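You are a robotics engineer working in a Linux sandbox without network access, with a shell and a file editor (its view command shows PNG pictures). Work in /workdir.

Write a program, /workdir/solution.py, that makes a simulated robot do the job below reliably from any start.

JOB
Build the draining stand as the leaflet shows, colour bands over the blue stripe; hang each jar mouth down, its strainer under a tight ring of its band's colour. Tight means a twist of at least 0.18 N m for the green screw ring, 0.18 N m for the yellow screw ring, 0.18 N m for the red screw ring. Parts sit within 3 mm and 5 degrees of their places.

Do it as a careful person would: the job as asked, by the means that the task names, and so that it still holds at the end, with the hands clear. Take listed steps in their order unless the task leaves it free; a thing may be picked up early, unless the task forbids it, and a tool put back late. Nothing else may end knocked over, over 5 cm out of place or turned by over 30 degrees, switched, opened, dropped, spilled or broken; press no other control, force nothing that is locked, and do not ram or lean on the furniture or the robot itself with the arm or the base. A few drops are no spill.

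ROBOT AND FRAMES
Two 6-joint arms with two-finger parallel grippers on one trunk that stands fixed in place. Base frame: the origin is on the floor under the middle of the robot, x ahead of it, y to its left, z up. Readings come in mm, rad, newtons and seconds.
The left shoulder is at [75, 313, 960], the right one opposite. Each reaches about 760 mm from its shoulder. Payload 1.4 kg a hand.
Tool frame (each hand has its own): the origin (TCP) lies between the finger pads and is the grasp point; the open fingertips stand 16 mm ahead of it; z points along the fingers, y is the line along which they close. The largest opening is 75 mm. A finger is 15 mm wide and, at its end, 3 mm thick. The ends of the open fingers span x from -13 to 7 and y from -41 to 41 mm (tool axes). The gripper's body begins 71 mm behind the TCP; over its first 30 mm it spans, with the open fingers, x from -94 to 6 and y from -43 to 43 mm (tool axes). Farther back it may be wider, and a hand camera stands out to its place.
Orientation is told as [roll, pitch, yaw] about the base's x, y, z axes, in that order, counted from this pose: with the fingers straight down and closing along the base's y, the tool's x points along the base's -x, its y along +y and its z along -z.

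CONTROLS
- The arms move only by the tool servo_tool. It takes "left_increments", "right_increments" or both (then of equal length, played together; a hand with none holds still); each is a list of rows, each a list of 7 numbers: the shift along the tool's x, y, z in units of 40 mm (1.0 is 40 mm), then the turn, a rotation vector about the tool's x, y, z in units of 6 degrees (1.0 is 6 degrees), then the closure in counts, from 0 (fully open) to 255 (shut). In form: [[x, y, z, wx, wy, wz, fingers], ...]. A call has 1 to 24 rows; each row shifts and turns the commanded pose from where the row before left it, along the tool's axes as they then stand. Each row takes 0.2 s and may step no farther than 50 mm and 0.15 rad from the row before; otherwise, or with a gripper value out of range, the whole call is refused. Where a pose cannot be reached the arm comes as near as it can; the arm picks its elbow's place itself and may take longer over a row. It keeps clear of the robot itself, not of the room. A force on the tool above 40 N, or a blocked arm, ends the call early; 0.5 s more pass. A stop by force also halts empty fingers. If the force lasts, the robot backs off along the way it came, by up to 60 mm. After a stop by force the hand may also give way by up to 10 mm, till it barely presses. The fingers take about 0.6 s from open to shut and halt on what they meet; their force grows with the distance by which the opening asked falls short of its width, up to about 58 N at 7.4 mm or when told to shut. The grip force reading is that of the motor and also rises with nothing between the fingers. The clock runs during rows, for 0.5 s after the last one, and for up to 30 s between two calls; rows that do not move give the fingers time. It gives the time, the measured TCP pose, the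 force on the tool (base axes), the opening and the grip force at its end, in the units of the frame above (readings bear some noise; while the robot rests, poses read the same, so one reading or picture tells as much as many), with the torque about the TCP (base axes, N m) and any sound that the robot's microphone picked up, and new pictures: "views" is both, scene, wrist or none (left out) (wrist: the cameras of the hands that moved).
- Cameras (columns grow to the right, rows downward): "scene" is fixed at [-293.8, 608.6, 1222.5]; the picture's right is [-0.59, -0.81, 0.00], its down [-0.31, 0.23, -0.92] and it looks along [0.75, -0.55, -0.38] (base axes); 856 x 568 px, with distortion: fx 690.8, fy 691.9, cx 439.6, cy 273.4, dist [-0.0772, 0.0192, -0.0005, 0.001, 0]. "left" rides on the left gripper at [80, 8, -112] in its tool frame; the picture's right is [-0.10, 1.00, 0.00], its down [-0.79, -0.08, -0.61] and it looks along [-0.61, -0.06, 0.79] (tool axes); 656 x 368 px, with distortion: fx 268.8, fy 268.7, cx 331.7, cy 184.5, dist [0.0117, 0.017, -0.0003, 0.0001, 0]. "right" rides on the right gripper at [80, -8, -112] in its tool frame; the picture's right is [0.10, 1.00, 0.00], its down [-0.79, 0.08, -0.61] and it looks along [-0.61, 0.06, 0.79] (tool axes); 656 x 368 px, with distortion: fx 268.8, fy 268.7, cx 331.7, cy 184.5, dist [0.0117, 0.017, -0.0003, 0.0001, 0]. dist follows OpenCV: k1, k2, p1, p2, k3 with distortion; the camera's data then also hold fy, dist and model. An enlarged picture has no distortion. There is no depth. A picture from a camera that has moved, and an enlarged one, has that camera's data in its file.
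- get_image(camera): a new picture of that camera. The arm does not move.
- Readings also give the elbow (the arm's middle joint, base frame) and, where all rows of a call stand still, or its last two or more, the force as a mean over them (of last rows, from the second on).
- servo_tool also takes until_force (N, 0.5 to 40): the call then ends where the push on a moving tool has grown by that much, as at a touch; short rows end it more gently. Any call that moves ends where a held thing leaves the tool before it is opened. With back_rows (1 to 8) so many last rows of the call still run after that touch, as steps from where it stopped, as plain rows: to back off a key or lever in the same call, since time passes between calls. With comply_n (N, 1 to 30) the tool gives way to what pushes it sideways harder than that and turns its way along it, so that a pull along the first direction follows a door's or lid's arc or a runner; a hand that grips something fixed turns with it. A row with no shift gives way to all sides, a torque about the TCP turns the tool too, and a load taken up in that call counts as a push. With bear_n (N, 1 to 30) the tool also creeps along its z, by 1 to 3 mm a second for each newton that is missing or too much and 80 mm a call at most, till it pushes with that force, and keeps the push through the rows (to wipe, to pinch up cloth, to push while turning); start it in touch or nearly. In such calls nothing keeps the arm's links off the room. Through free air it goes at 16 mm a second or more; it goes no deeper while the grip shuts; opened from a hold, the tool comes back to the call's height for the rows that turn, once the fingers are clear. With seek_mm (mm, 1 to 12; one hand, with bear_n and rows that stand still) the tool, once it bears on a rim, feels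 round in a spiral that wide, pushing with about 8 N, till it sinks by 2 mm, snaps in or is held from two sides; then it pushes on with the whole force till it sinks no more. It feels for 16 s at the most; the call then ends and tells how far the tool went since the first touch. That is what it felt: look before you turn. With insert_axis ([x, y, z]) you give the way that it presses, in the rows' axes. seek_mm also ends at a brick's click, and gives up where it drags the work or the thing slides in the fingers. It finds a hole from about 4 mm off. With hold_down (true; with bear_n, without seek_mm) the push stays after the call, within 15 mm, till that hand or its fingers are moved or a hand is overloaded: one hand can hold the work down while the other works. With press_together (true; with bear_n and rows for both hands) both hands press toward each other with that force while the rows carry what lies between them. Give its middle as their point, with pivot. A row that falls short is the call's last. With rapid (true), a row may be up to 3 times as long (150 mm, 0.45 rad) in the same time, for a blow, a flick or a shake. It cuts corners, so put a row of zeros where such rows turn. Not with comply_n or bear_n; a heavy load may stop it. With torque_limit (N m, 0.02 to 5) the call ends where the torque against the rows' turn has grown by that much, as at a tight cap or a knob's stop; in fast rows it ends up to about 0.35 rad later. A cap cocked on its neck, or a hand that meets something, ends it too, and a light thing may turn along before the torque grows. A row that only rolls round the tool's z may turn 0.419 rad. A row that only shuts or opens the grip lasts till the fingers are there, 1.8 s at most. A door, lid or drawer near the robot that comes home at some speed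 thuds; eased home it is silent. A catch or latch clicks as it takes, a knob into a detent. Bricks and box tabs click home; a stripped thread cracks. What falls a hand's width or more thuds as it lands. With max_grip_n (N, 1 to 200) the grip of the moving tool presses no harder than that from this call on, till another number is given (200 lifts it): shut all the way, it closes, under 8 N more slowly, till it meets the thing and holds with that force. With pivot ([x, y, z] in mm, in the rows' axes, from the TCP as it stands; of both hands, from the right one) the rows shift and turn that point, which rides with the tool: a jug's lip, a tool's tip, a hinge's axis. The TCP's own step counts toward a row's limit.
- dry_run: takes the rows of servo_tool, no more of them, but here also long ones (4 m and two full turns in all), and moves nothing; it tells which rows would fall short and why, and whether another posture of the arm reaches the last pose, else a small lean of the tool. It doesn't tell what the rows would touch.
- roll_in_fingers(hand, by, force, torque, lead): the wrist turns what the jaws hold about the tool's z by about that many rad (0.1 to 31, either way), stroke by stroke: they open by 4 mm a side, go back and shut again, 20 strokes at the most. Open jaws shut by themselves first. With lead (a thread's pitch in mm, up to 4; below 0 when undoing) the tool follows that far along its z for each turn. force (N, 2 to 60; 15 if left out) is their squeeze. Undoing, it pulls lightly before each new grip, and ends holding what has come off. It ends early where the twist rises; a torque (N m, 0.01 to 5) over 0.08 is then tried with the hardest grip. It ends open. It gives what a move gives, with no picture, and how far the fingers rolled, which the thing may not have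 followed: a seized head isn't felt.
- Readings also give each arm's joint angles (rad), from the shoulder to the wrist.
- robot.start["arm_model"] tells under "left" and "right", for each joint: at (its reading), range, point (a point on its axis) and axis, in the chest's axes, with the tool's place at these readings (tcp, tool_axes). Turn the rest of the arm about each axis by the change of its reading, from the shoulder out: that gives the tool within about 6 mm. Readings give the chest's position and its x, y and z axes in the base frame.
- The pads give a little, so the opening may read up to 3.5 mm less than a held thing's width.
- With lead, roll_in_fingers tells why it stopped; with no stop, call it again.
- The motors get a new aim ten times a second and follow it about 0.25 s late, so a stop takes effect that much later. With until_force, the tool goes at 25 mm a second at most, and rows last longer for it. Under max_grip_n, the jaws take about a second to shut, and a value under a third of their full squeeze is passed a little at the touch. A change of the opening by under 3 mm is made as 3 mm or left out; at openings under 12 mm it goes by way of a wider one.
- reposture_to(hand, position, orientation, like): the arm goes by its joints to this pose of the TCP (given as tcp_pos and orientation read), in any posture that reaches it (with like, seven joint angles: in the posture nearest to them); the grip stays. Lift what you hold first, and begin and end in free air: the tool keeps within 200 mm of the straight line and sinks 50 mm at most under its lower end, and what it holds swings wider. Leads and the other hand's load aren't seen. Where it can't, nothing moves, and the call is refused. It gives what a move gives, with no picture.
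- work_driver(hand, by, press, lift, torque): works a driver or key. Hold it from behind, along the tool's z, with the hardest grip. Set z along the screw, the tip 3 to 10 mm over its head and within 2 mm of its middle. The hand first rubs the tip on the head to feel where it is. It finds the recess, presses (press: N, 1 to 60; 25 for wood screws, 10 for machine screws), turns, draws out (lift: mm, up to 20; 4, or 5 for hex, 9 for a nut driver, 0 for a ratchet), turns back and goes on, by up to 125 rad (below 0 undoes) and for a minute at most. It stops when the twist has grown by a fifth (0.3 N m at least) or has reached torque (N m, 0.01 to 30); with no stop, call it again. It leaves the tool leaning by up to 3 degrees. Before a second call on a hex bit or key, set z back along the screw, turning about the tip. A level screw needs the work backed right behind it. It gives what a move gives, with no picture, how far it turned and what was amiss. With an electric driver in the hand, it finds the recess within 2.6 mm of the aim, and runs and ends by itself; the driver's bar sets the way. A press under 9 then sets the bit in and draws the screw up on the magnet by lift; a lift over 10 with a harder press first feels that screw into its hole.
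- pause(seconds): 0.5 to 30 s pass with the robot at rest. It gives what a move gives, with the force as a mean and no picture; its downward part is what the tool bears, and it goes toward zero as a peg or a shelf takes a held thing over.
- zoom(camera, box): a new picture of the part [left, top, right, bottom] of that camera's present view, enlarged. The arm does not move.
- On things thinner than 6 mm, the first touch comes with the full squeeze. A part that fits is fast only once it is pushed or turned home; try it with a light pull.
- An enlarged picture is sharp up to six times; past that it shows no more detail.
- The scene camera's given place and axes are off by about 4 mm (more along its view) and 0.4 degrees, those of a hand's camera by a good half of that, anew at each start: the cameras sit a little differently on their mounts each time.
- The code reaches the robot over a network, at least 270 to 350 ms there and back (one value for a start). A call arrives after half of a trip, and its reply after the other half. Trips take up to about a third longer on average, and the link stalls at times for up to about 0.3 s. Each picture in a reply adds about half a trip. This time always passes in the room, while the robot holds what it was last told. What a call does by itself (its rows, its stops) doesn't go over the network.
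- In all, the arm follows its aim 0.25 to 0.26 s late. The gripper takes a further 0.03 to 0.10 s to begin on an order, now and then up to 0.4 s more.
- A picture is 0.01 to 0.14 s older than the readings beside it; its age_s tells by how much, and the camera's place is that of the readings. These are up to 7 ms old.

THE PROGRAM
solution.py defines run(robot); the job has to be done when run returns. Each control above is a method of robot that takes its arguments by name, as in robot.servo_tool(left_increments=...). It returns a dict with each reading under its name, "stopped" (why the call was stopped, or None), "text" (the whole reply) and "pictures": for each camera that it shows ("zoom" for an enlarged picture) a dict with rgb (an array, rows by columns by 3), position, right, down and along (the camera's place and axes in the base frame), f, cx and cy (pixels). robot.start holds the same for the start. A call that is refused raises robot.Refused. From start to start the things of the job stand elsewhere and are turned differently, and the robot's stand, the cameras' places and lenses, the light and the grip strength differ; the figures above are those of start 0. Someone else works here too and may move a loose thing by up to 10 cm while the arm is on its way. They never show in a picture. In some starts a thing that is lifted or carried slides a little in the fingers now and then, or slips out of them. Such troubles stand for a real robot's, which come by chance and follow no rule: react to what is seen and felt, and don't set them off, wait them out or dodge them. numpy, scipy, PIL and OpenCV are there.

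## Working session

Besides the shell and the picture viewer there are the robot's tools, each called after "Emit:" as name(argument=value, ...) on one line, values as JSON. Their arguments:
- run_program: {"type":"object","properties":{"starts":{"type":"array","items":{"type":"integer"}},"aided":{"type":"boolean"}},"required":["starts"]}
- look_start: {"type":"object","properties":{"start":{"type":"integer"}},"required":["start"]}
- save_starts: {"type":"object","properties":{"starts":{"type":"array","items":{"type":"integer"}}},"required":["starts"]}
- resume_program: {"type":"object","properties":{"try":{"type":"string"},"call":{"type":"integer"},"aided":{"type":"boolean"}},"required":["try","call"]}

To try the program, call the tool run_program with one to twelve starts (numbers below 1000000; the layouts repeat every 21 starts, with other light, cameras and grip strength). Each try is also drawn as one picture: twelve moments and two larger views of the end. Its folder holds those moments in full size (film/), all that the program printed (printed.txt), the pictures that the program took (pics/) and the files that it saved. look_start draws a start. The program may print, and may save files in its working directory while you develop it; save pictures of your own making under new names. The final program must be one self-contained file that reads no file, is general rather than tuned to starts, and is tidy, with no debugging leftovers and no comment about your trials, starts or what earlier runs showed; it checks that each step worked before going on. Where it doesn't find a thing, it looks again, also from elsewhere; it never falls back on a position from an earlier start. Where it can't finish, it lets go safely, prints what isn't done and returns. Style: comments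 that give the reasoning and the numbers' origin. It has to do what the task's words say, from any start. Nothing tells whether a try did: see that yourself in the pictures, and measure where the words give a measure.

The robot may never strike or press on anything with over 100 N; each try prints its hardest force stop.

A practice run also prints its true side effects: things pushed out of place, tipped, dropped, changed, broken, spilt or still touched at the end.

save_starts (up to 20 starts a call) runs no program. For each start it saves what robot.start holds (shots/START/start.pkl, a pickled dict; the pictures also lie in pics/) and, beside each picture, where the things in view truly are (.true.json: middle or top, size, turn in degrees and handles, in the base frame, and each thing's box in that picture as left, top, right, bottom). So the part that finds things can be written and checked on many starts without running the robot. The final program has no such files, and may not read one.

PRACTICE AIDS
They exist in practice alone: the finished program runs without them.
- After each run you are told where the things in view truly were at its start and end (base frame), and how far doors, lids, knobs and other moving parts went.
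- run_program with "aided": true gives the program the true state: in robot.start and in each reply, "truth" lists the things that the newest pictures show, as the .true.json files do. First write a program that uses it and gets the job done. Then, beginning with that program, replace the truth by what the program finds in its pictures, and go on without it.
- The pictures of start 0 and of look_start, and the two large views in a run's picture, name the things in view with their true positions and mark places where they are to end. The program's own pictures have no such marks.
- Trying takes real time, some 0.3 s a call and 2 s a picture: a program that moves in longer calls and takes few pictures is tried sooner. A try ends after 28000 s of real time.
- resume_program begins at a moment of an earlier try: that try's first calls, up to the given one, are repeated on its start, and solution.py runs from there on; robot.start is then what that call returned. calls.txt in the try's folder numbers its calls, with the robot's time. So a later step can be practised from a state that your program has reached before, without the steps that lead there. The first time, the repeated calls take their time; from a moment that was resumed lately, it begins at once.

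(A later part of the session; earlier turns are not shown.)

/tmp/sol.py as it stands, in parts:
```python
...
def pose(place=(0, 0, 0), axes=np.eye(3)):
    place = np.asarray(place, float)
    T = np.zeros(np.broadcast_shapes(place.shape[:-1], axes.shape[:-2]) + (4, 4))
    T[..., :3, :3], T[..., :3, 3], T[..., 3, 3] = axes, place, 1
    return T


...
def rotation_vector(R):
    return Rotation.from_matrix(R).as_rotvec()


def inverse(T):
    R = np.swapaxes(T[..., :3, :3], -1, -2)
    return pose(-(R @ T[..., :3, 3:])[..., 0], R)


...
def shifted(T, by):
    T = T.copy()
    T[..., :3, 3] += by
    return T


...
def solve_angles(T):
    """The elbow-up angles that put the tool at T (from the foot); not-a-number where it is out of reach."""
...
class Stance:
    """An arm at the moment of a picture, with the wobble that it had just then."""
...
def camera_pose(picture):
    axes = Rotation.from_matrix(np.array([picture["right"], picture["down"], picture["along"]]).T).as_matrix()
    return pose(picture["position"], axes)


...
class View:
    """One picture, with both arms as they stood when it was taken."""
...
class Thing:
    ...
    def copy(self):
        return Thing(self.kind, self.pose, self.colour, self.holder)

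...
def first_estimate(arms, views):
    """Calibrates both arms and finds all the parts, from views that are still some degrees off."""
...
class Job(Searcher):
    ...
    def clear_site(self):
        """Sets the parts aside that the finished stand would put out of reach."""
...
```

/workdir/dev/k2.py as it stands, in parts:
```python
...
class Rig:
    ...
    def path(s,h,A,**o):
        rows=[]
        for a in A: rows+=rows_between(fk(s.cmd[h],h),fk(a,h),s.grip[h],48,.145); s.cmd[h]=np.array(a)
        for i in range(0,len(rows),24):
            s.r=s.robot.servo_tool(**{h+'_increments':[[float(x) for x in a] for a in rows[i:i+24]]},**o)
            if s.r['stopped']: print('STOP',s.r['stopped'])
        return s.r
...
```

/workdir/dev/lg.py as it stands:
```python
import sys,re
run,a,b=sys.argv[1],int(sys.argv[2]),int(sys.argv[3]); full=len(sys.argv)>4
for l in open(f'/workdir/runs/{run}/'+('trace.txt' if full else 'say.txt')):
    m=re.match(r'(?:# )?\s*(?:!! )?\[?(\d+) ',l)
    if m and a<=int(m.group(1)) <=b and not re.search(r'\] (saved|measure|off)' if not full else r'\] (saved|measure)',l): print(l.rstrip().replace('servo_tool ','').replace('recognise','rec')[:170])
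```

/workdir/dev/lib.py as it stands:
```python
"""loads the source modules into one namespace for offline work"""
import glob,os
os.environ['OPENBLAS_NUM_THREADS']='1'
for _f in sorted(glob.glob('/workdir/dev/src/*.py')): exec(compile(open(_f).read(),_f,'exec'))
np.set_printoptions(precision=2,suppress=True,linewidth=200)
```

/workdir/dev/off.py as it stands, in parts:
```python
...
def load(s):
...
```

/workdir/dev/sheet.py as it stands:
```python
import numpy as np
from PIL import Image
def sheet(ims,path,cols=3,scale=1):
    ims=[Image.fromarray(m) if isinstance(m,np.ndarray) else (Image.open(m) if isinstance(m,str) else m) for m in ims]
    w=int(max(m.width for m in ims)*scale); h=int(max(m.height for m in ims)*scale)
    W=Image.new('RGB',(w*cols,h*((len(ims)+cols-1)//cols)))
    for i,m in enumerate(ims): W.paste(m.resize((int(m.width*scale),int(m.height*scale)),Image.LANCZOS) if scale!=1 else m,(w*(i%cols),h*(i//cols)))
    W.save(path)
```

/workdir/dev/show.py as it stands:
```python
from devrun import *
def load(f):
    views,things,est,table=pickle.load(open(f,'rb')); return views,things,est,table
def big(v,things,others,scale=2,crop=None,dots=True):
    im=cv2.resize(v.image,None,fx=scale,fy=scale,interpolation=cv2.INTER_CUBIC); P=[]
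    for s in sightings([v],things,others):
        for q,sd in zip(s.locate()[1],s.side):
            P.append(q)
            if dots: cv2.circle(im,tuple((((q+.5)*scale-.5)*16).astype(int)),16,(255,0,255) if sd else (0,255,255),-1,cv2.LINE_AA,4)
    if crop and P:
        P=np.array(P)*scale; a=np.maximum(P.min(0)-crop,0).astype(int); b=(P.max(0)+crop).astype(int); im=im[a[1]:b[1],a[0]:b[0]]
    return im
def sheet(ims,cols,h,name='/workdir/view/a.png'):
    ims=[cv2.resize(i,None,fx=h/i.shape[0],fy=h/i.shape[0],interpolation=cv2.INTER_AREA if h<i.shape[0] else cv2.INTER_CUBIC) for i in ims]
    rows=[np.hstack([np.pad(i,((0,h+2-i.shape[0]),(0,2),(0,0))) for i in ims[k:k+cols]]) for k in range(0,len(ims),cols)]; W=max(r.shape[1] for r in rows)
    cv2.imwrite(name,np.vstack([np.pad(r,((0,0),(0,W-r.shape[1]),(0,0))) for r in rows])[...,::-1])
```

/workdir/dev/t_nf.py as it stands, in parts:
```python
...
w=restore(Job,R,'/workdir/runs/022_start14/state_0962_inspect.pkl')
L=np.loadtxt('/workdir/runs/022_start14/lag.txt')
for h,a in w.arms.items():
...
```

Emit:
run_program(starts=[0,2,3,6,8,10,12,14,16,1,4,5], aided=true)

```text
start 0: the program ran to its end; ended at 2086 s after 1247 calls; force stops 0; side effects: none; picture: runs/026_start0/film.png
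truly, at the start (base frame, mm): drip dish middle [540.0, 90.0, 746.0], turned -90.0 degrees; holed bar middle [513.0, 490.0, 765.0], turned -2.0 degrees; stand leg middle [599.0, 377.0, 785.0], turned -92.0 degrees; stand leg middle [597.0, 317.0, 785.0], turned -92.0 degrees; sprouting jar middle [425.0, 72.0, 786.0], turned -129.0 degrees; mesh strainer middle [556.0, -284.0, 751.0], turned -175.0 degrees; sprouting jar middle [646.0, -256.0, 796.0], turned 46.0 degrees; mesh strainer middle [780.0, -371.0, 741.0], turned 47.0 degrees; sprouting jar middle [644.0, -43.0, 762.0], turned 4.0 degrees; mesh strainer middle [430.0, -221.0, 751.0], turned -97.0 degrees; green screw ring middle [341.0, 226.0, 743.0], turned -156.0 degrees; yellow screw ring middle [409.0, 383.0, 753.0], turned -92.0 degrees; red screw ring middle [499.0, 380.0, 753.0], turned -92.0 degrees; draining stand parts board middle [510.0, 410.0, 748.0], turned -92.0 degrees; draining stand parts board middle [508.0, -247.0, 740.0], turned -88.0 degrees
truly, at the end (base frame, mm): drip dish middle [540.0, 90.0, 746.0], turned -90.0 degrees; holed bar middle [541.0, 89.0, 811.0], turned -90.0 degrees; stand leg middle [540.0, -34.0, 780.0], turned 90.0 degrees; stand leg middle [540.0, 214.0, 780.0], turned -90.0 degrees; sprouting jar middle [540.0, 88.0, 848.0], turned -113.0 degrees; mesh strainer middle [540.0, 88.0, 801.0], turned -63.0 degrees; sprouting jar middle [541.0, 162.0, 848.0], turned 24.0 degrees; mesh strainer middle [541.0, 162.0, 801.0], turned 99.0 degrees; sprouting jar middle [541.0, 14.0, 848.0], turned 150.0 degrees; mesh strainer middle [541.0, 14.0, 801.0], turned 5.0 degrees; green screw ring middle [541.0, 162.0, 800.0], turned 51.0 degrees; yellow screw ring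 middle [540.0, 88.0, 800.0], turned -85.0 degrees; red screw ring middle [541.0, 14.0, 800.0], turned 81.0 degrees; draining stand parts board middle [510.0, 410.0, 748.0], turned -92.0 degrees
truly, parts that move: pizza box right lid wing turns from 90 (shut) to 0 (open) degrees: 0 at the start, 0 to 0 on the way, 0 at the end; pizza box right back ear turns from 90 (shut) to 0 (open) degrees: 0 at the start, 0 to 0 on the way, 0 at the end; pizza box right side turns from 90 (shut) to 0 (open) degrees: 0 at the start, 0 to 0 on the way, 0 at the end; pizza box right front ear turns from 90 (shut) to 0 (open) degrees: -0 at the start, -0 to -0 on the way, -0 at the end
clear_site: the left hand has met something
clear_site: the jar isn't where it was
END [] 1246 calls

start 2: the program ran to its end; ended at 1511 s after 870 calls; force stops 0; side effects: none; picture: runs/026_start2/film.png
truly, at the start (base frame, mm): drip dish middle [440.0, 140.0, 746.0], turned -90.0 degrees; holed bar middle [410.0, 530.0, 765.0], turned 0.0 degrees; stand leg middle [500.0, 420.0, 785.0], turned -90.0 degrees; stand leg middle [500.0, 360.0, 785.0], turned -90.0 degrees; sprouting jar middle [311.0, 2.0, 786.0], turned -45.0 degrees; mesh strainer middle [609.0, -340.0, 741.0], turned -36.0 degrees; sprouting jar middle [349.0, -224.0, 796.0], turned -131.0 degrees; mesh strainer middle [336.0, -358.0, 741.0], turned 51.0 degrees; sprouting jar middle [349.0, -92.0, 796.0], turned -95.0 degrees; mesh strainer middle [570.0, -200.0, 747.0], turned 47.0 degrees; green screw ring middle [263.0, 268.0, 743.0], turned 54.0 degrees; yellow screw ring middle [310.0, 420.0, 753.0], turned -90.0 degrees; red screw ring middle [400.0, 420.0, 753.0], turned -90.0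 degrees; napkin middle [581.0, -443.0, 757.0], its own corners [[689.0, -446.0, 741.0], [591.0, -408.0, 735.0], [471.0, -418.0, 736.0], [561.0, -502.0, 736.0]], 16% lying open; draining stand parts board middle [410.0, 450.0, 748.0], turned -90.0 degrees; draining stand parts board middle [410.0, -170.0, 740.0], turned -90.0 degrees
truly, at the end (base frame, mm): drip dish middle [440.0, 140.0, 746.0], turned -90.0 degrees; holed bar middle [440.0, 139.0, 811.0], turned -90.0 degrees; stand leg middle [440.0, 16.0, 780.0], turned -90.0 degrees; stand leg middle [440.0, 264.0, 780.0], turned -90.0 degrees; sprouting jar middle [439.0, 66.0, 848.0], turned -84.0 degrees; mesh strainer middle [439.0, 213.0, 801.0], turned 5.0 degrees; sprouting jar middle [439.0, 213.0, 848.0], turned 145.0 degrees; mesh strainer middle [439.0, 66.0, 801.0], turned 73.0 degrees; sprouting jar middle [440.0, 140.0, 848.0], turned 126.0 degrees; mesh strainer middle [440.0, 139.0, 801.0], turned -18.0 degrees; green screw ring middle [439.0, 213.0, 800.0], turned 72.0 degrees; yellow screw ring middle [440.0, 140.0, 800.0], turned 49.0 degrees; red screw ring middle [439.0, 66.0, 800.0], turned 163.0 degrees; draining stand parts board middle [410.0, 450.0, 748.0], turned -90.0 degrees; draining stand parts board middle [410.0, -170.0, 740.0], turned -90.0 degrees
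END [] 869 calls

start 3: the program ran to its end; ended at 1808 s after 1095 calls; force stops 0; side effects: none; picture: runs/026_start3/film.png
truly, at the start (base frame, mm): drip dish middle [497.0, 35.0, 746.0], turned -89.0 degrees; holed bar middle [458.0, 458.0, 765.0], turned 1.0 degrees; stand leg middle [550.0, 350.0, 785.0], turned -89.0 degrees; stand leg middle [551.0, 290.0, 785.0], turned -89.0 degrees; sprouting jar middle [670.0, -147.0, 781.0], turned -87.0 degrees; mesh strainer middle [313.0, -134.0, 751.0], turned -162.0 degrees; sprouting jar middle [414.0, -181.0, 796.0], turned -110.0 degrees; mesh strainer middle [557.0, -333.0, 751.0], turned 102.0 degrees; sprouting jar middle [544.0, -446.0, 786.0], turned -117.0 degrees; mesh strainer middle [620.0, -284.0, 747.0], turned -79.0 degrees; green screw ring middle [377.0, 8.0, 743.0], turned 178.0 degrees; yellow screw ring middle [360.0, 346.0, 753.0], turned -89.0 degrees; red screw ring middle [450.0, 348.0, 753.0], turned -89.0 degrees; draining stand parts board middle [459.0, -261.0, 740.0], turned -90.0 degrees; draining stand parts board middle [460.0, 378.0, 748.0], turned -89.0 degrees
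truly, at the end (base frame, mm): drip dish middle [498.0, 35.0, 746.0], turned -89.0 degrees; holed bar middle [498.0, 35.0, 811.0], turned -89.0 degrees; stand leg middle [500.0, -89.0, 780.0], turned -89.0 degrees; stand leg middle [495.0, 159.0, 780.0], turned -89.0 degrees; sprouting jar middle [498.0, 107.0, 848.0], turned 167.0 degrees; mesh strainer middle [502.0, -40.0, 801.0], turned -176.0 degrees; sprouting jar middle [501.0, -40.0, 848.0], turned 172.0 degrees; mesh strainer middle [500.0, 34.0, 801.0], turned -38.0 degrees; sprouting jar middle [499.0, 34.0, 848.0], turned 87.0 degrees; mesh strainer middle [498.0, 107.0, 801.0], turned 179.0 degrees; green screw ring middle [498.0, 107.0, 800.0], turned 135.0 degrees; yellow screw ring middle [499.0, 34.0, 800.0], turned 144.0 degrees; red screw ring middle [501.0, -40.0, 800.0], turned -133.0 degrees; draining stand parts board middle [460.0, 378.0, 748.0], turned -89.0 degrees; draining stand parts board middle [459.0, -261.0, 740.0], turned -90.0 degrees
truly, parts that move: pizza box right back ear turns from 90 (shut) to 0 (open) degrees: 0 at the start, 0 to 0 on the way, 0 at the end
hang_jar: the jar has slid in the fingers
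hang_jar: the jar doesn't stand where it was put
END [] 1094 calls

start 6: the program ran to its end; ended at 1771 s after 1102 calls; force stops 0; side effects: none; picture: runs/026_start6/film.png
truly, at the start (base frame, mm): drip dish middle [525.0, 186.0, 746.0], turned -96.0 degrees; holed bar middle [511.0, 606.0, 765.0], turned 2.0 degrees; stand leg middle [605.0, 499.0, 785.0], turned -88.0 degrees; stand leg middle [607.0, 439.0, 785.0], turned -88.0 degrees; sprouting jar middle [534.0, -172.0, 796.0], turned 81.0 degrees; mesh strainer middle [654.0, 109.0, 741.0], turned -56.0 degrees; sprouting jar middle [364.0, -262.0, 796.0], turned 98.0 degrees; mesh strainer middle [655.0, -183.0, 748.0], turned -1.0 degrees; sprouting jar middle [550.0, -340.0, 762.0], turned -177.0 degrees; mesh strainer middle [505.0, -364.0, 741.0], turned 66.0 degrees; green screw ring middle [370.0, 226.0, 743.0], turned -117.0 degrees; yellow screw ring middle [415.0, 493.0, 753.0], turned -88.0 degrees; red screw ring middle [505.0, 496.0, 753.0], turned -88.0 degrees; draining stand parts board middle [492.0, -135.0, 740.0], turned -84.0 degrees
truly, at the end (base frame, mm): drip dish middle [526.0, 186.0, 746.0], turned -96.0 degrees; holed bar middle [526.0, 185.0, 811.0], turned -96.0 degrees; stand leg middle [514.0, 62.0, 780.0], turned -96.0 degrees; stand leg middle [538.0, 309.0, 780.0], turned -96.0 degrees; sprouting jar middle [527.0, 186.0, 848.0], turned -39.0 degrees; mesh strainer middle [518.0, 111.0, 801.0], turned -16.0 degrees; sprouting jar middle [518.0, 110.0, 848.0], turned 128.0 degrees; mesh strainer middle [534.0, 258.0, 801.0], turned 115.0 degrees; sprouting jar middle [533.0, 258.0, 848.0], turned 106.0 degrees; mesh strainer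 middle [527.0, 186.0, 801.0], turned 48.0 degrees; green screw ring middle [533.0, 258.0, 800.0], turned -153.0 degrees; yellow screw ring middle [527.0, 186.0, 800.0], turned 94.0 degrees; red screw ring middle [518.0, 110.0, 800.0], turned 61.0 degrees; draining stand parts board middle [514.0, 526.0, 748.0], turned -88.0 degrees
hang_jar: the strainer isn't where it was
END [] 1101 calls

start 8: the program ran to its end; ended at 1720 s after 1059 calls; force stops 0; side effects: none; picture: runs/026_start8/film.png
truly, at the start (base frame, mm): drip dish middle [538.0, 42.0, 746.0], turned -94.0 degrees; holed bar middle [511.0, 448.0, 765.0], turned 1.0 degrees; stand leg middle [604.0, 340.0, 785.0], turned -89.0 degrees; stand leg middle [605.0, 280.0, 785.0], turned -89.0 degrees; sprouting jar middle [639.0, -201.0, 796.0], turned 98.0 degrees; mesh strainer middle [358.0, -262.0, 751.0], turned 42.0 degrees; sprouting jar middle [413.0, -53.0, 786.0], turned -115.0 degrees; mesh strainer middle [360.0, 85.0, 741.0], turned -155.0 degrees; sprouting jar middle [387.0, -153.0, 796.0], turned -128.0 degrees; mesh strainer middle [456.0, -226.0, 751.0], turned -91.0 degrees; green screw ring middle [419.0, 165.0, 743.0], turned 0.0 degrees; yellow screw ring middle [414.0, 335.0, 753.0], turned -89.0 degrees; red screw ring middle [504.0, 337.0, 753.0], turned -89.0 degrees; draining stand parts board middle [497.0, -269.0, 740.0], turned -95.0 degrees; draining stand parts board middle [513.0, 368.0, 748.0], turned -89.0 degrees
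truly, at the end (base frame, mm): drip dish middle [538.0, 42.0, 746.0], turned -93.0 degrees; holed bar middle [538.0, 42.0, 811.0], turned -93.0 degrees; stand leg middle [531.0, -81.0, 780.0], turned -93.0 degrees; stand leg middle [546.0, 166.0, 780.0], turned -93.0 degrees; sprouting jar middle [541.0, 115.0, 848.0], turned -175.0 degrees; mesh strainer middle [535.0, -33.0, 801.0], turned -97.0 degrees; sprouting jar middle [535.0, -33.0, 848.0], turned -108.0 degrees; mesh strainer middle [541.0, 115.0, 801.0], turned 87.0 degrees; sprouting jar middle [538.0, 41.0, 848.0], turned 95.0 degrees; mesh strainer middle [538.0, 42.0, 801.0], turned 166.0 degrees; green screw ring middle [541.0, 115.0, 800.0], turned 178.0 degrees; yellow screw ring middle [538.0, 41.0, 800.0], turned 170.0 degrees; red screw ring middle [535.0, -33.0, 800.0], turned -2.0 degrees; draining stand parts board middle [513.0, 368.0, 748.0], turned -89.0 degrees; draining stand parts board middle [497.0, -269.0, 740.0], turned -95.0 degrees
build_stand: a leg has left its socket
hang_jar: the capped jar doesn't sit in its place
hang_jar: the bar is out of reach
build_stand: the bar is out of reach
build_stand: the bar is out of reach
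END ['the stand', 'the green jar', 'the yellow jar', 'the red jar'] 1058 calls

start 10: the program ran to its end; ended at 1756 s after 1029 calls; force stops 0; side effects: none; picture: runs/026_start10/film.png
truly, at the start (base frame, mm): drip dish middle [472.0, 40.0, 746.0], turned -96.0 degrees; holed bar middle [456.0, 425.0, 765.0], turned -1.0 degrees; stand leg middle [544.0, 313.0, 785.0], turned -91.0 degrees; stand leg middle [542.0, 253.0, 785.0], turned -91.0 degrees; sprouting jar middle [309.0, -14.0, 786.0], turned 170.0 degrees; mesh strainer middle [331.0, 70.0, 741.0], turned 148.0 degrees; sprouting jar middle [603.0, -108.0, 786.0], turned -147.0 degrees; mesh strainer middle [403.0, -204.0, 751.0], turned 105.0 degrees; sprouting jar middle [446.0, -384.0, 796.0], turned -76.0 degrees; mesh strainer middle [738.0, -368.0, 741.0], turned -96.0 degrees; green screw ring middle [507.0, 503.0, 743.0], turned -174.0 degrees; yellow screw ring middle [354.0, 317.0, 753.0], turned -91.0 degrees; red screw ring middle [444.0, 315.0, 753.0], turned -91.0 degrees; draining stand parts board middle [446.0, -269.0, 740.0], turned -93.0 degrees; draining stand parts board middle [454.0, 345.0, 748.0], turned -91.0 degrees
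truly, at the end (base frame, mm): drip dish middle [472.0, 40.0, 746.0], turned -96.0 degrees; holed bar middle [473.0, 40.0, 811.0], turned -96.0 degrees; stand leg middle [461.0, -83.0, 780.0], turned -96.0 degrees; stand leg middle [485.0, 163.0, 780.0], turned -96.0 degrees; sprouting jar middle [474.0, 39.0, 848.0], turned -133.0 degrees; mesh strainer middle [475.0, 39.0, 801.0], turned -5.0 degrees; sprouting jar middle [481.0, 112.0, 848.0], turned -140.0 degrees; mesh strainer middle [467.0, -33.0, 801.0], turned -94.0 degrees; sprouting jar middle [466.0, -34.0, 848.0], turned -67.0 degrees; mesh strainer middle [481.0, 112.0, 801.0], turned -104.0 degrees; green screw ring middle [481.0, 112.0, 800.0], turned 75.0 degrees; yellow screw ring middle [474.0, 39.0, 800.0], turned 16.0 degrees; red screw ring middle [466.0, -34.0, 800.0], turned 175.0 degrees; draining stand parts board middle [454.0, 345.0, 748.0], turned -91.0 degrees; draining stand parts board middle [446.0, -269.0, 740.0], turned -93.0 degrees
hang_jar: the strainer isn't where it was
END [] 1028 calls

start 12: the program ran to its end; ended at 2022 s after 1170 calls; force stops 0; side effects: jr ring0 is still touched; picture: runs/026_start12/film.png
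truly, at the start (base frame, mm): drip dish middle [454.0, 142.0, 746.0], turned -82.0 degrees; holed bar middle [464.0, 542.0, 765.0], turned 2.0 degrees; stand leg middle [558.0, 436.0, 785.0], turned -88.0 degrees; stand leg middle [561.0, 376.0, 785.0], turned -88.0 degrees; sprouting jar middle [640.0, -217.0, 786.0], turned 10.0 degrees; mesh strainer middle [548.0, -169.0, 751.0], turned 87.0 degrees; sprouting jar middle [413.0, -382.0, 762.0], turned -9.0 degrees; mesh strainer middle [657.0, -361.0, 741.0], turned -99.0 degrees; sprouting jar middle [546.0, -75.0, 796.0], turned 52.0 degrees; mesh strainer middle [302.0, -143.0, 749.0], turned 155.0 degrees; green screw ring middle [330.0, 332.0, 751.0], turned 28.0 degrees; yellow screw ring middle [368.0, 428.0, 753.0], turned -88.0 degrees; red screw ring middle [458.0, 432.0, 753.0], turned -88.0 degrees; draining stand parts board middle [467.0, 462.0, 748.0], turned -88.0 degrees; draining stand parts board middle [457.0, -170.0, 740.0], turned -91.0 degrees; napkin middle [631.0, -443.0, 757.0], its own corners [[739.0, -446.0, 741.0], [641.0, -408.0, 735.0], [521.0, -418.0, 736.0], [611.0, -502.0, 736.0]], 16% lying open
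truly, at the end (base frame, mm): drip dish middle [447.0, 169.0, 746.0], turned -86.0 degrees; holed bar middle [458.0, 172.0, 818.0], turned -83.0 degrees; stand leg middle [454.0, 45.0, 780.0], turned -86.0 degrees; stand leg middle [441.0, 294.0, 782.0], turned -86.0 degrees; sprouting jar middle [397.0, -401.0, 792.0], turned 168.0 degrees; mesh strainer middle [467.0, 99.0, 812.0], turned 119.0 degrees; sprouting jar middle [471.0, 101.0, 858.0], turned -35.0 degrees; mesh strainer middle [458.0, 171.0, 809.0], turned 126.0 degrees; sprouting jar middle [462.0, 174.0, 855.0], turned -67.0 degrees; mesh strainer middle [398.0, -381.0, 834.0], turned -38.0 degrees; green screw ring middle [398.0, -378.0, 839.0], turned -140.0 degrees; yellow screw ring middle [458.0, 171.0, 807.0], turned -74.0 degrees; red screw ring middle [466.0, 99.0, 810.0], turned 31.0 degrees; draining stand parts board middle [457.0, -170.0, 740.0], turned -91.0 degrees; napkin middle [631.0, -443.0, 757.0], its own corners [[739.0, -446.0, 741.0], [641.0, -408.0, 735.0], [521.0, -418.0, 736.0], [611.0, -502.0, 736.0]], 16% lying open; draining stand parts board middle [467.0, 462.0, 748.0], turned -88.0 degrees
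hang_jar: the ring doesn't sit in its place
hang_jar: the strainer isn't where it was
hang_jar: the right hand has met something
inspect: the right hand has met something
inspect: the bar isn't where it was
inspect: the right hand has met something
inspect: the bar isn't where it was
inspect: the right hand has met something
inspect: the bar isn't where it was
inspect: the right hand has met something
hang_jar: the right hand has met something
inspect: the bar isn't where it was
build_stand: the right hand has met something
finish: the right hand has met something
END ['the stand', 'the green jar', 'the yellow jar', 'the red jar', 'taking the hands clear'] 1169 calls

start 14: the program ran to its end; ended at 1735 s after 1099 calls; force stops 0; side effects: none; picture: runs/026_start14/film.png
truly, at the start (base frame, mm): drip dish middle [540.0, 40.0, 746.0], turned -90.0 degrees; holed bar middle [525.0, 433.0, 765.0], turned -5.0 degrees; stand leg middle [606.0, 316.0, 785.0], turned -95.0 degrees; stand leg middle [601.0, 256.0, 785.0], turned -95.0 degrees; sprouting jar middle [656.0, -223.0, 796.0], turned 176.0 degrees; mesh strainer middle [650.0, -86.0, 741.0], turned 123.0 degrees; sprouting jar middle [441.0, -450.0, 790.0], turned -51.0 degrees; mesh strainer middle [367.0, -198.0, 751.0], turned -109.0 degrees; sprouting jar middle [744.0, -335.0, 762.0], turned 93.0 degrees; mesh strainer middle [434.0, -348.0, 751.0], turned -175.0 degrees; green screw ring middle [438.0, -72.0, 743.0], turned 50.0 degrees; yellow screw ring middle [416.0, 331.0, 753.0], turned -95.0 degrees; red screw ring middle [506.0, 324.0, 753.0], turned -95.0 degrees; draining stand parts board middle [512.0, -275.0, 740.0], turned -86.0 degrees; draining stand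 parts board middle [518.0, 353.0, 748.0], turned -95.0 degrees
truly, at the end (base frame, mm): drip dish middle [540.0, 40.0, 746.0], turned -90.0 degrees; holed bar middle [541.0, 40.0, 811.0], turned -90.0 degrees; stand leg middle [540.0, -84.0, 780.0], turned -90.0 degrees; stand leg middle [540.0, 164.0, 780.0], turned -90.0 degrees; sprouting jar middle [542.0, 40.0, 848.0], turned -124.0 degrees; mesh strainer middle [542.0, 114.0, 801.0], turned -176.0 degrees; sprouting jar middle [542.0, -34.0, 848.0], turned 36.0 degrees; mesh strainer middle [543.0, -33.0, 801.0], turned 108.0 degrees; sprouting jar middle [542.0, 114.0, 848.0], turned -6.0 degrees; mesh strainer middle [543.0, 40.0, 801.0], turned 43.0 degrees; green screw ring middle [542.0, 114.0, 800.0], turned -139.0 degrees; yellow screw ring middle [542.0, 40.0, 800.0], turned 76.0 degrees; red screw ring middle [542.0, -34.0, 800.0], turned 108.0 degrees; draining stand parts board middle [519.0, 353.0, 748.0], turned -95.0 degrees
END [] 1098 calls

start 16: the program ran to its end; ended at 1627 s after 989 calls; force stops 0; side effects: none; picture: runs/026_start16/film.png
truly, at the start (base frame, mm): drip dish middle [443.0, 38.0, 746.0], turned -101.0 degrees; holed bar middle [427.0, 449.0, 765.0], turned -12.0 degrees; stand leg middle [493.0, 323.0, 785.0], turned -102.0 degrees; stand leg middle [481.0, 264.0, 785.0], turned -102.0 degrees; sprouting jar middle [248.0, -53.0, 786.0], turned 55.0 degrees; mesh strainer middle [526.0, -354.0, 751.0], turned -55.0 degrees; sprouting jar middle [495.0, -270.0, 796.0], turned -90.0 degrees; mesh strainer middle [268.0, -130.0, 749.0], turned -24.0 degrees; sprouting jar middle [391.0, -451.0, 786.0], turned 30.0 degrees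; mesh strainer middle [569.0, -154.0, 748.0], turned 132.0 degrees; red screw ring middle [395.0, 343.0, 753.0], turned -102.0 degrees; draining stand parts board middle [411.0, 370.0, 748.0], turned -102.0 degrees; draining stand parts board middle [410.0, -270.0, 740.0], turned -90.0 degrees; draining stand leaflet middle [719.0, 8.0, 868.0], turned -87.0 degrees
truly, at the end (base frame, mm): drip dish middle [443.0, 38.0, 746.0], turned -101.0 degrees; holed bar middle [443.0, 38.0, 811.0], turned -101.0 degrees; stand leg middle [420.0, -84.0, 780.0], turned -101.0 degrees; stand leg middle [467.0, 160.0, 780.0], turned -101.0 degrees; sprouting jar middle [457.0, 109.0, 848.0], turned -62.0 degrees; mesh strainer middle [428.0, -34.0, 801.0], turned -78.0 degrees; sprouting jar middle [444.0, 37.0, 848.0], turned -49.0 degrees; mesh strainer middle [457.0, 109.0, 801.0], turned -135.0 degrees; sprouting jar middle [428.0, -34.0, 848.0], turned 90.0 degrees; mesh strainer middle [444.0, 37.0, 801.0], turned -106.0 degrees; green screw ring middle [457.0, 109.0, 800.0], turned -2.0 degrees; yellow screw ring middle [444.0, 37.0, 800.0], turned 20.0 degrees; red screw ring middle [428.0, -34.0, 800.0], turned -141.0 degrees; draining stand parts board middle [411.0, 370.0, 748.0], turned -102.0 degrees; draining stand parts board middle [410.0, -270.0, 740.0], turned -90.0 degrees
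END [] 988 calls

start 1: the program ran to its end; ended at 1611 s after 988 calls; force stops 0; side effects: none; picture: runs/026_start1/film.png
truly, at the start (base frame, mm): drip dish middle [403.0, 39.0, 746.0], turned -90.0 degrees; holed bar middle [406.0, 437.0, 765.0], turned 1.0 degrees; stand leg middle [498.0, 329.0, 785.0], turned -89.0 degrees; stand leg middle [499.0, 269.0, 785.0], turned -89.0 degrees; sprouting jar middle [592.0, -356.0, 786.0], turned 91.0 degrees; mesh strainer middle [267.0, -58.0, 741.0], turned 14.0 degrees; sprouting jar middle [519.0, -199.0, 796.0], turned -54.0 degrees; mesh strainer middle [303.0, 98.0, 741.0], turned 176.0 degrees; sprouting jar middle [448.0, -374.0, 796.0], turned -58.0 degrees; mesh strainer middle [304.0, -335.0, 751.0], turned 14.0 degrees; green screw ring middle [264.0, 252.0, 753.0], turned 32.0 degrees; yellow screw ring middle [308.0, 325.0, 753.0], turned -89.0 degrees; red screw ring middle [398.0, 327.0, 753.0], turned -89.0 degrees; draining stand parts board middle [404.0, -282.0, 740.0], turned -92.0 degrees; draining stand parts board middle [407.0, 357.0, 748.0], turned -89.0 degrees
truly, at the end (base frame, mm): drip dish middle [403.0, 39.0, 746.0], turned -90.0 degrees; holed bar middle [403.0, 38.0, 811.0], turned 90.0 degrees; stand leg middle [403.0, 162.0, 780.0], turned -90.0 degrees; stand leg middle [402.0, -86.0, 780.0], turned -90.0 degrees; sprouting jar middle [403.0, 111.0, 848.0], turned -109.0 degrees; mesh strainer middle [403.0, -35.0, 801.0], turned -4.0 degrees; sprouting jar middle [404.0, 38.0, 848.0], turned 139.0 degrees; mesh strainer middle [403.0, 111.0, 801.0], turned 19.0 degrees; sprouting jar middle [402.0, -35.0, 848.0], turned -179.0 degrees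; mesh strainer middle [404.0, 38.0, 801.0], turned 28.0 degrees; green screw ring middle [402.0, -35.0, 800.0], turned 17.0 degrees; yellow screw ring middle [404.0, 38.0, 800.0], turned 29.0 degrees; red screw ring middle [403.0, 111.0, 800.0], turned -119.0 degrees; draining stand parts board middle [408.0, 357.0, 748.0], turned -89.0 degrees; draining stand parts board middle [404.0, -282.0, 740.0], turned -92.0 degrees
build_stand: the bar has slid in the fingers
END [] 987 calls

start 4: the program ran to its end; ended at 1225 s after 656 calls; force stops 0; side effects: none; picture: runs/026_start4/film.png
truly, at the start (base frame, mm): drip dish middle [407.0, 143.0, 746.0], turned -100.0 degrees; holed bar middle [410.0, 530.0, 765.0], turned 0.0 degrees; stand leg middle [500.0, 420.0, 785.0], turned -90.0 degrees; stand leg middle [500.0, 360.0, 785.0], turned -90.0 degrees; sprouting jar middle [552.0, 212.0, 786.0], turned 34.0 degrees; mesh strainer middle [273.0, -58.0, 751.0], turned 131.0 degrees; sprouting jar middle [392.0, -89.0, 796.0], turned -151.0 degrees; mesh strainer middle [436.0, -373.0, 741.0], turned -150.0 degrees; sprouting jar middle [290.0, -132.0, 796.0], turned 175.0 degrees; mesh strainer middle [296.0, -228.0, 751.0], turned -143.0 degrees; green screw ring middle [538.0, 307.0, 751.0], turned 63.0 degrees; yellow screw ring middle [310.0, 420.0, 753.0], turned -90.0 degrees; red screw ring middle [400.0, 420.0, 753.0], turned -90.0 degrees; draining stand parts board middle [410.0, -170.0, 740.0], turned -90.0 degrees; draining stand parts board middle [410.0, 450.0, 748.0], turned -90.0 degrees
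truly, at the end (base frame, mm): drip dish middle [407.0, 143.0, 746.0], turned -100.0 degrees; holed bar middle [407.0, 143.0, 811.0], turned -100.0 degrees; stand leg middle [429.0, 265.0, 780.0], turned -100.0 degrees; stand leg middle [385.0, 21.0, 780.0], turned -100.0 degrees; sprouting jar middle [552.0, 212.0, 786.0], turned 34.0 degrees; mesh strainer middle [347.0, -120.0, 842.0], turned 44.0 degrees; sprouting jar middle [421.0, 214.0, 848.0], turned -130.0 degrees; mesh strainer middle [422.0, 214.0, 801.0], turned 63.0 degrees; sprouting jar middle [347.0, -120.0, 796.0], turned 88.0 degrees; mesh strainer middle [296.0, -228.0, 751.0], turned -143.0 degrees; green screw ring middle [421.0, 214.0, 800.0], turned 130.0 degrees; yellow screw ring middle [310.0, 420.0, 753.0], turned -90.0 degrees; red screw ring middle [400.0, 420.0, 753.0], turned -90.0 degrees; draining stand parts board middle [410.0, 450.0, 748.0], turned -90.0 degrees; draining stand parts board middle [410.0, -170.0, 740.0], turned -90.0 degrees
hang_jar: the ring is out of reach
hang_jar: the ring is out of reach
hang_jar: the ring is out of reach
hang_jar: the ring is out of reach
hang_jar: the ring is out of reach
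hang_jar: the ring is out of reach
END ['the yellow jar', 'the red jar'] 655 calls

start 5: the program ran to its end; ended at 1513 s after 971 calls; force stops 0; side effects: none; picture: runs/026_start5/film.png
truly, at the start (base frame, mm): drip dish middle [407.0, 94.0, 746.0], turned -81.0 degrees; holed bar middle [402.0, 501.0, 765.0], turned 0.0 degrees; stand leg middle [492.0, 391.0, 785.0], turned -90.0 degrees; stand leg middle [493.0, 331.0, 785.0], turned -90.0 degrees; sprouting jar middle [508.0, -36.0, 763.0], turned 173.0 degrees; mesh strainer middle [480.0, -245.0, 751.0], turned 1.0 degrees; sprouting jar middle [279.0, -20.0, 762.0], turned 177.0 degrees; mesh strainer middle [590.0, -200.0, 741.0], turned 72.0 degrees; sprouting jar middle [425.0, -344.0, 796.0], turned 95.0 degrees; mesh strainer middle [665.0, -276.0, 741.0], turned -61.0 degrees; green screw ring middle [309.0, 322.0, 753.0], turned -64.0 degrees; yellow screw ring middle [302.0, 391.0, 753.0], turned -90.0 degrees; red screw ring middle [392.0, 391.0, 753.0], turned -90.0 degrees; napkin middle [581.0, -493.0, 757.0], its own corners [[689.0, -496.0, 741.0], [591.0, -458.0, 735.0], [471.0, -468.0, 736.0], [561.0, -552.0, 736.0]], 16% lying open; draining stand parts board middle [394.0, -232.0, 740.0], turned -94.0 degrees; draining stand parts board middle [402.0, 421.0, 748.0], turned -90.0 degrees
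truly, at the end (base frame, mm): drip dish middle [407.0, 94.0, 746.0], turned -81.0 degrees; holed bar middle [406.0, 94.0, 811.0], turned 98.0 degrees; stand leg middle [388.0, 217.0, 780.0], turned -81.0 degrees; stand leg middle [425.0, -28.0, 780.0], turned -81.0 degrees; sprouting jar middle [394.0, 167.0, 848.0], turned 79.0 degrees; mesh strainer middle [418.0, 21.0, 801.0], turned 162.0 degrees; sprouting jar middle [418.0, 20.0, 848.0], turned -50.0 degrees; mesh strainer middle [407.0, 94.0, 801.0], turned 21.0 degrees; sprouting jar middle [406.0, 94.0, 848.0], turned -113.0 degrees; mesh strainer middle [395.0, 166.0, 801.0], turned 106.0 degrees; green screw ring middle [418.0, 20.0, 800.0], turned 136.0 degrees; yellow screw ring middle [406.0, 94.0, 800.0], turned 66.0 degrees; red screw ring middle [394.0, 167.0, 800.0], turned -98.0 degrees; draining stand parts board middle [402.0, 421.0, 748.0], turned -90.0 degrees; draining stand parts board middle [394.0, -231.0, 740.0], turned -94.0 degrees
END [] 970 calls
```

```bash
cd /workdir/dev; grep -h "!!" ../runs/026_*/say.txt | cut -c1-200 | head -20; echo; grep -n "XX" ../runs/026_start8/say.txt | head -8 | cut -c1-150;  python lg.py 026_start8 955 1015 | head -50
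```

```text
300:[989 1610s] XX hang_jar Mishap("the capped jar doesn't sit in its place")
307:[993 1618s] XX draw_in Mishap('the bar is out of reach')
314:[996 1622s] XX draw_in Mishap('the bar is out of reach')
321:[999 1627s] XX draw_in Mishap('the bar is out of reach')
328:[1002 1631s] XX draw_in Mishap('the bar is out of reach')
335:[1005 1635s] XX draw_in Mishap('the bar is out of reach')
342:[1008 1639s] XX draw_in Mishap('the bar is out of reach')
349:[1011 1643s] XX draw_in Mishap('the bar is out of reach')
[958 1575s] rec capped jar held merit 0.65 [ 0.4 -0.2 -0.3  0.  -0.3  0.1]
[958 1575s] rec bar [538.  42. 810.] merit 0.79 [ 0.8 -1.2  0.6 -0.4  0.  -0.3]
[979 1601s] short -0.2565966471124739
[986 1608s] rec capped jar [543. 115. 848.] merit 0.64 [ 1.2  0.6 -0.3  0.8 -0.8 -0.4]
[989 1610s] placed [-4.3 -3.6  4.3 -1.2  1.6  0.1]
[989 1610s] XX hang_jar Mishap("the capped jar doesn't sit in its place")
[989 1610s] >> recover the capped jar doesn't sit in its place
[993 1618s] >> hang_jar green
[993 1618s] >> put bar
[993 1618s] ways inf inf
[993 1618s] >> draw_in bar
[993 1618s] XX draw_in Mishap('the bar is out of reach')
[993 1618s] >> recover the bar is out of reach
[996 1622s] >> hang_jar green
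[996 1622s] >> put bar
[996 1622s] ways inf inf
[996 1622s] >> draw_in bar
[996 1622s] XX draw_in Mishap('the bar is out of reach')
[996 1622s] >> recover the bar is out of reach
[999 1627s] >> hang_jar green
[999 1627s] >> put bar
[999 1627s] ways inf inf
[999 1627s] >> draw_in bar
[999 1627s] XX draw_in Mishap('the bar is out of reach')
[999 1627s] >> recover the bar is out of reach
[1002 1631s] >> hang_jar green
[1002 1631s] >> put bar
[1002 1631s] ways inf inf
[1002 1631s] >> draw_in bar
[1002 1631s] XX draw_in Mishap('the bar is out of reach')
[1002 1631s] >> recover the bar is out of reach
[1005 1635s] >> hang_jar green
[1005 1635s] >> put bar
[1005 1635s] ways inf inf
[1005 1635s] >> draw_in bar
[1005 1635s] XX draw_in Mishap('the bar is out of reach')
[1005 1635s] >> recover the bar is out of reach
[1008 1639s] >> hang_jar green
[1008 1639s] >> put bar
[1008 1639s] ways inf inf
[1008 1639s] >> draw_in bar
[1008 1639s] XX draw_in Mishap('the bar is out of reach')
[1008 1639s] >> recover the bar is out of reach
[1011 1643s] >> inspect
[1011 1643s] >> put bar
[1011 1643s] ways inf inf
[1011 1643s] >> draw_in bar
[1011 1643s] XX draw_in Mishap('the bar is out of reach')
[1011 1643s] >> recover the bar is out of reach
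[1014 1647s] >> put bar
```

```bash
cd /workdir/dev; grep "XX" ../runs/026_start4/say.txt | head -3 | cut -c1-150; grep stock ../runs/026_start4/say.txt | cut -c1-700; python lg.py 026_start4 20 40;  python lg.py 026_start4 505 560 | head -30; echo; grep "XX" ../runs/026_start12/say.txt | head -5 | cut -c1-150
```

```text
[237 459s] XX draw_in Mishap('the ring is out of reach')
[241 468s] XX draw_in Mishap('the ring is out of reach')
[244 474s] XX draw_in Mishap('the ring is out of reach')
[20 57s] stock [('dish', 'whi', [408, 143, 735]), ('bar', 'woo', [410, 534, 755]), ('ring', 'gre', [539, 308, 745]), ('ring', 'yel', [310, 422, 747]), ('ring', 'red', [400, 422, 747]), ('leg', 'woo', [501, 363, 776]), ('leg', 'woo', [502, 424, 776]), ('jar', 'jad', [555, 214, 782]), ('jar', 'jad', [293, -131, 796]), ('jar', 'jad', [395, -88, 796]), ('stra', 'ste', [298, -228, 752]), ('stra', 'ste', [275, -58, 752]), ('stra', 'ste', [439, -374, 744])] {'green': -74.0, 'yellow': 0.0, 'red': 74.0}
[20 57s] stock [('dish', 'whi', [408, 143, 735]), ('bar', 'woo', [410, 534, 755]), ('ring', 'gre', [539, 308, 745]), ('ring', 'yel', [310, 422, 747]), ('ring', 'red', [40
[20 57s] >> look_closer
[20 57s] >> clear_site
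[20 57s] >> put leg
[20 57s] >> pick left leg leg
[20 57s] pick left leg 10 0.28245939757097704 6.00320772600411
[28 108s] rec leg [502. 424. 776.] merit 0.75 [-0.5 -1.   0.1 -0.4 -0.  -2.4]
[518 953s] rec strainer held merit 0.81 [ 1.8 -0.6 -2.4 -0.1  2.8 -0.3]
[524 968s] rec strainer held merit 0.70 [-0.3 -0.1  0.7 -0.2  0.4  0.2]
[524 968s] rec jar [ 350. -120.  796.] merit 0.59 [-0.6 -0.2  0.1 -0.  -0.  -0.1]
[542 990s] short 1.9264908298238197
[549 997s] rec strainer [ 350. -120.  843.] merit 0.59 [-0.1  0.7  0.6 -0.1 -0.1  0.2]
[552 1000s] placed [-0.2 -0.4 -0.3  0.4  0.   0.3]
[552 1000s] >> put ring
[552 1000s] ways inf inf
[552 1000s] >> draw_in ring
[552 1000s] XX draw_in Mishap('the ring is out of reach')
[552 1000s] >> recover the ring is out of reach
[555 1006s] >> hang_jar red
[555 1006s] >> cap_jar red
[555 1006s] >> put ring
[555 1006s] ways inf inf
[555 1006s] >> draw_in ring
[555 1006s] XX draw_in Mishap('the ring is out of reach')
[555 1006s] >> recover the ring is out of reach
[558 1013s] >> hang_jar red
[558 1013s] >> cap_jar red
[558 1013s] >> put ring
[558 1013s] ways inf inf
[558 1013s] >> draw_in ring
[558 1013s] XX draw_in Mishap('the ring is out of reach')
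[558 1013s] >> recover the ring is out of reach

[837 1336s] XX cap_jar Mishap("the ring doesn't sit in its place")
[870 1400s] XX put Lost("the strainer isn't where it was")
[945 1570s] XX put Mishap('the right hand has met something')
[949 1578s] XX put Mishap('the right hand has met something')
[953 1585s] XX put Mishap('the right hand has met something')
```

```bash
cd /workdir/dev; cat off.py; ls ../runs/026_start4/pics | head -24 | tr '\n' ' '; ls ../runs/026_start4/*.pkl | head -5; python - <<'E'
from devrun import *
d=pickle.load(open('/workdir/runs/026_start4/state_0020_clear_site.pkl','rb'))
for t in d['estimate'].things: print(t.kind,t.pose[:3,3].round(),(rotation_vector(t.pose[:3,:3])/DEG).round(1),'%.2f'%getattr(t,'merit',0))
E
head -c 700 ../runs/026_start4/calls.txt
```

```text
"""offline helpers on survey logs"""
from lib import *
import pickle,time,sys,glob
from sheet import sheet
KINDS={'drip dish':'dish','holed bar':'bar','stand leg':'leg','sprouting jar':'jar','mesh strainer':'strainer','draining stand parts board':'board','draining stand leaflet':'leaflet','napkin':'napkin'}
def load(s):
    L=pickle.load(open(sorted(glob.glob(f'/workdir/survey/*_start{s}.pkl'))[-1],'rb')); st=L[0]
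    arms={h:Arm(h,st) for h in HANDS}; views=[]
    for h in HANDS: arms[h].white=white_of([r['pictures'][h] for r in L])
    for r in L:
        for h in HANDS:
            a=arms[h]; a.angles=read_angles(r,h); a.aim=r['cmd'][h] if 'cmd' in r else a.angles
        S={h:Stance(arms[h]) for h in HANDS}
        views+=[View(r['pictures'][h],h,S) for h in HANDS]
    truth={}
    for r in L:
        for t in r['truth']: truth[(t['name'],tuple(np.round(np.array(t['centre'])/8)))]=t
    tr=[]
    for t in truth.values():
        k='ring' if 'ring' in t['name'] else KINDS[t['name']]
        if not any(k==x['kind'] and norm(np.array(t['centre'])-x['centre'])<10 for x in tr): tr.append(dict(t,kind=k))
    return arms,views,tr
def overlay(v,things,others=None,scale=1):
    im=cv2.resize(v.image,None,fx=scale,fy=scale,interpolation=cv2.INTER_CUBIC)
    for s in sightings([v],things,things if others is None else others):
        for q,sd in zip(s.locate()[1],s.side): cv2.circle(im,tuple((((q+.5)*scale-.5)*16).astype(int)),14,(255,0,255) if sd else (0,255,255),-1,cv2.LINE_AA,4)
    return im
def true_thing(t):
    k=t['kind']; c=np.array(t['centre'],float)
    if k in('dish','board','leaflet','napkin'): c[2]=TABLE
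    if k=='leg': c[2]=785.5
    if k=='strainer' and not t['tilt']: c[2]+=.5
    T=pose(c)@turn(2,t.get('yaw',0)*DEG)@turn(0,t.get('tilt',0)*DEG)
    return Thing(k,T,{'board':'blue','dish':'white','bar':'wood','leg':'wood','jar':'jade','strainer':'steel','leaflet':'white','napkin':'white'}.get(k) or t['name'].split()[0])
def truth_cal(s):
    arms,views,tr=load(s); est=Estimate(arms)
    for t in tr:
        if t['kind'] in SHAPES and t['kind']!='napkin' and not t['tilt']: est.add(true_thing(t),spread(.4,.3,.02,.4))
    est.adjust(views,est.all('board'),[(r,True) for r in(40,30,24,18,12,8,5,4)])
    est.covariance[:48,:48]=Estimate(arms).covariance; est.covariance[:48,48:]=0; est.covariance[48:,:48]=0
    seen=est.adjust(views,[t for t in est.things if t.kind not in('jar','strainer')],[(r,False) for r in(5,4,3,2,2,2)])
    return est,views,tr,seen
def calibrated(s):
    arms,views,tr=load(s); e,w=pickle.load(open('/workdir/dev/truecal.pkl','rb'))[s]
    for h in HANDS: arms[h].errors=e[h]
    for v,x in zip(views,w): v.stance.wobble=x; v.stance.update()
    return arms,views,tr
def versus(th,tr):
    k={'cloth':'napkin'}.get(th.kind,th.kind); c=[t for t in tr if t['kind']==k]
    if not c: return 0,0,'?'
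    t=min(c,key=lambda t:norm(th.pose[:3,3]-t['centre'])); T=true_thing(t).pose if k!='napkin' else pose(t['centre'])
    d=norm(th.pose[:3,3]-T[:3,3]); tilt=np.arccos(np.clip(th.pose[2,2],-1,1))/DEG
    a=abs(tilt-t.get('tilt',0)) if th.shape.round else abs((np.arctan2(th.pose[1,0],th.pose[0,0])/DEG-t.get('yaw',0)+90)%180-90)+tilt
    return d,a,'T%d'%t['tilt'] if t.get('tilt') else ''
000_left.json 000_left.png 000_right.json 000_right.png 000_scene.json 000_scene.png 002_left.json 002_left.png 002_right.json 002_right.png 005_left.json 005_left.png 005_right.json 005_right.png 008_left.json 008_left.png 008_right.json 008_right.png 012_left.json 012_left.png 012_right.json 012_right.png 016_left.json 016_left.png ../runs/026_start4/end_truth.pkl
../runs/026_start4/m0031.pkl
../runs/026_start4/m0052.pkl
../runs/026_start4/m0056.pkl
../runs/026_start4/m0076.pkl
board [ 412. -170.  735.] [-0.1  0.1 90.3] 0.85
dish [408. 143. 735.] [ -0.1  -0.1 -99.7] 0.78
bar [410. 534. 755.] [-0. -0.  0.] 0.74
ring [539. 308. 745.] [18.7  2.  -1.9] 0.76
ring [310. 422. 747.] [-2.7  2.3 -8.1] 0.67
ring [400. 422. 747.] [-3.2  1.8  8.2] 0.80
leg [501. 363. 776.] [-0.  -0.  91.4] 0.52
leg [502. 424. 776.] [-0.  0. 93.] 0.51
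board [411. 448. 735.] [-0.   0.  90.2] 0.47
leaflet [746. 114. 735.] [  0.   -0.  -76.3] 0.69
cloth [ 591. -449.  735.] [ 0.   0.  13.3] 1.00
jar [555. 214. 782.] [-0.5 -0.7 -4.8] 0.62
jar [ 293. -131.  796.] [-0.  -0.  -2.9] 0.59
jar [395. -88. 796.] [-0.  -0.   0.6] 0.52
strainer [ 298. -228.  752.] [-0.   0.  -0.3] 0.76
strainer [275. -58. 752.] [0. 0. 0.] 0.70
strainer [ 439. -374.  744.] [-0.6  0.2 -0.1] 0.67
trestles [410. 534. 755.] [-0. -0.  0.] 0.00
holder [501. 363. 776.] [-0.  -0.  91.4] 0.00
holder [502. 424. 776.] [-0.  0. 93.] 0.00
1 2.7 s servo_tool
2 3.9 s servo_tool
3 7.7 s servo_tool
4 8.9 s servo_tool
5 13.5 s servo_tool
6 14.6 s servo_tool
7 18.6 s servo_tool
8 22.3 s servo_tool
9 23.4 s servo_tool
10 27.5 s servo_tool
11 30.9 s servo_tool
12 32.1 s servo_tool
13 37.0 s servo_tool
14 41.2 s servo_tool
15 42.3 s servo_tool
16 47.8 s servo_tool
17 48.9 s servo_tool
18 52.7 s servo_tool
19 56.2 s servo_tool
20 57.3 s servo_tool
21 88.9 s servo_tool
22 92.9 s servo_tool
23 97.8 s servo_tool
24 102.4 s servo_tool
25 106.7 s servo_tool
26 108.2 s pause
27 108.5 s get_image
28 109.2 s get_image
29 110.8 s pause
30 111.2 s zoom
31 111.8 s zoom
32 113.6 s servo_tool
33 115.5 s servo_tool
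34 116.8 s servo_tool
35 118.1 s s
```

```bash
cd /workdir/dev; cat > rl.py <<'E'
from devrun import *
import glob,json,os
from PIL import Image
def runload(run):
    D='/workdir/runs/'+run
    d=pickle.load(open(sorted(glob.glob(D+'/state_*clear_site.pkl'))[0],'rb')); arms=d['arms']; L=np.loadtxt(D+'/lag.txt',max_rows=60); views=[]
    for a in arms.values(): a.errors=USUAL_ERRORS.copy(); a.width=74.9; a.wobble=np.zeros(6); a.held=None; a.shyness=0.0
    for n in sorted(int(os.path.basename(f)[:3]) for f in glob.glob(D+'/pics/0[012]?_left.png'))[:9]:
        for h,a in arms.items():
            if n==0: a.angles=solve_angles(shifted(camera_pose(a.first_picture)@inverse(a.lens),-FOOT[h])); a.aim=a.angles
            else: r=L[(L[:,0]==n)&(L[:,1]==HANDS.index(h))][-1]; a.aim=r[2:8]; a.angles=r[8:14]
        S={h:Stance(arms[h]) for h in HANDS}
        for h in HANDS:
            p=dict(arms[h].first_picture); p['rgb']=np.array(Image.open(D+'/pics/%03d_%s.png'%(n,h)).convert('RGB')); views.append(View(p,h,S))
    return arms,views,d
E
cat > t_c.py <<'E'
from rl import *
import show
arms,views,d=runload('026_start4')
_find=lib.find
def find2(kind,*a,**k):
    r=_find(kind,*a,**k); print(kind,[('%.2f'%m,t.pose[:3,3].round(),round(np.arctan2(t.pose[1,0],t.pose[0,0])/DEG)) for m,t in r]); return r
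lib.find=find2
_g=lib.guesses
def g2(kind,*a,**k):
    r=_g(kind,*a,**k)
    if kind=='board': print('  guess',[('%.2f'%s,T[:2,3].round(),round(np.arctan2(T[1,0],T[0,0])/DEG)) for s,T in r])
    return r
lib.guesses=g2
est,table=first_estimate(arms,views)
show.sheet([show.big(v,est.all('board'),est.things,1) for v in views[0:18:2][:6]],3,240)
E
python t_c.py | cut -c1-200
```

```text
Traceback (most recent call last):
  File "/workdir/dev/t_c.py", line 3, in <module>
    arms,views,d=runload('026_start4')
                 ~~~~~~~^^^^^^^^^^^^^^
  File "/workdir/dev/rl.py", line 11, in runload
    else: r=L[(L[:,0]==n)&(L[:,1]==HANDS.index(h))][-1]; a.aim=r[2:8]; a.angles=r[8:14]
            ~~~~~~~~~~~~~~~~~~~~~~~~~~~~~~~~~~~~~~~^^^^
IndexError: index -1 is out of bounds for axis 0 with size 0
```

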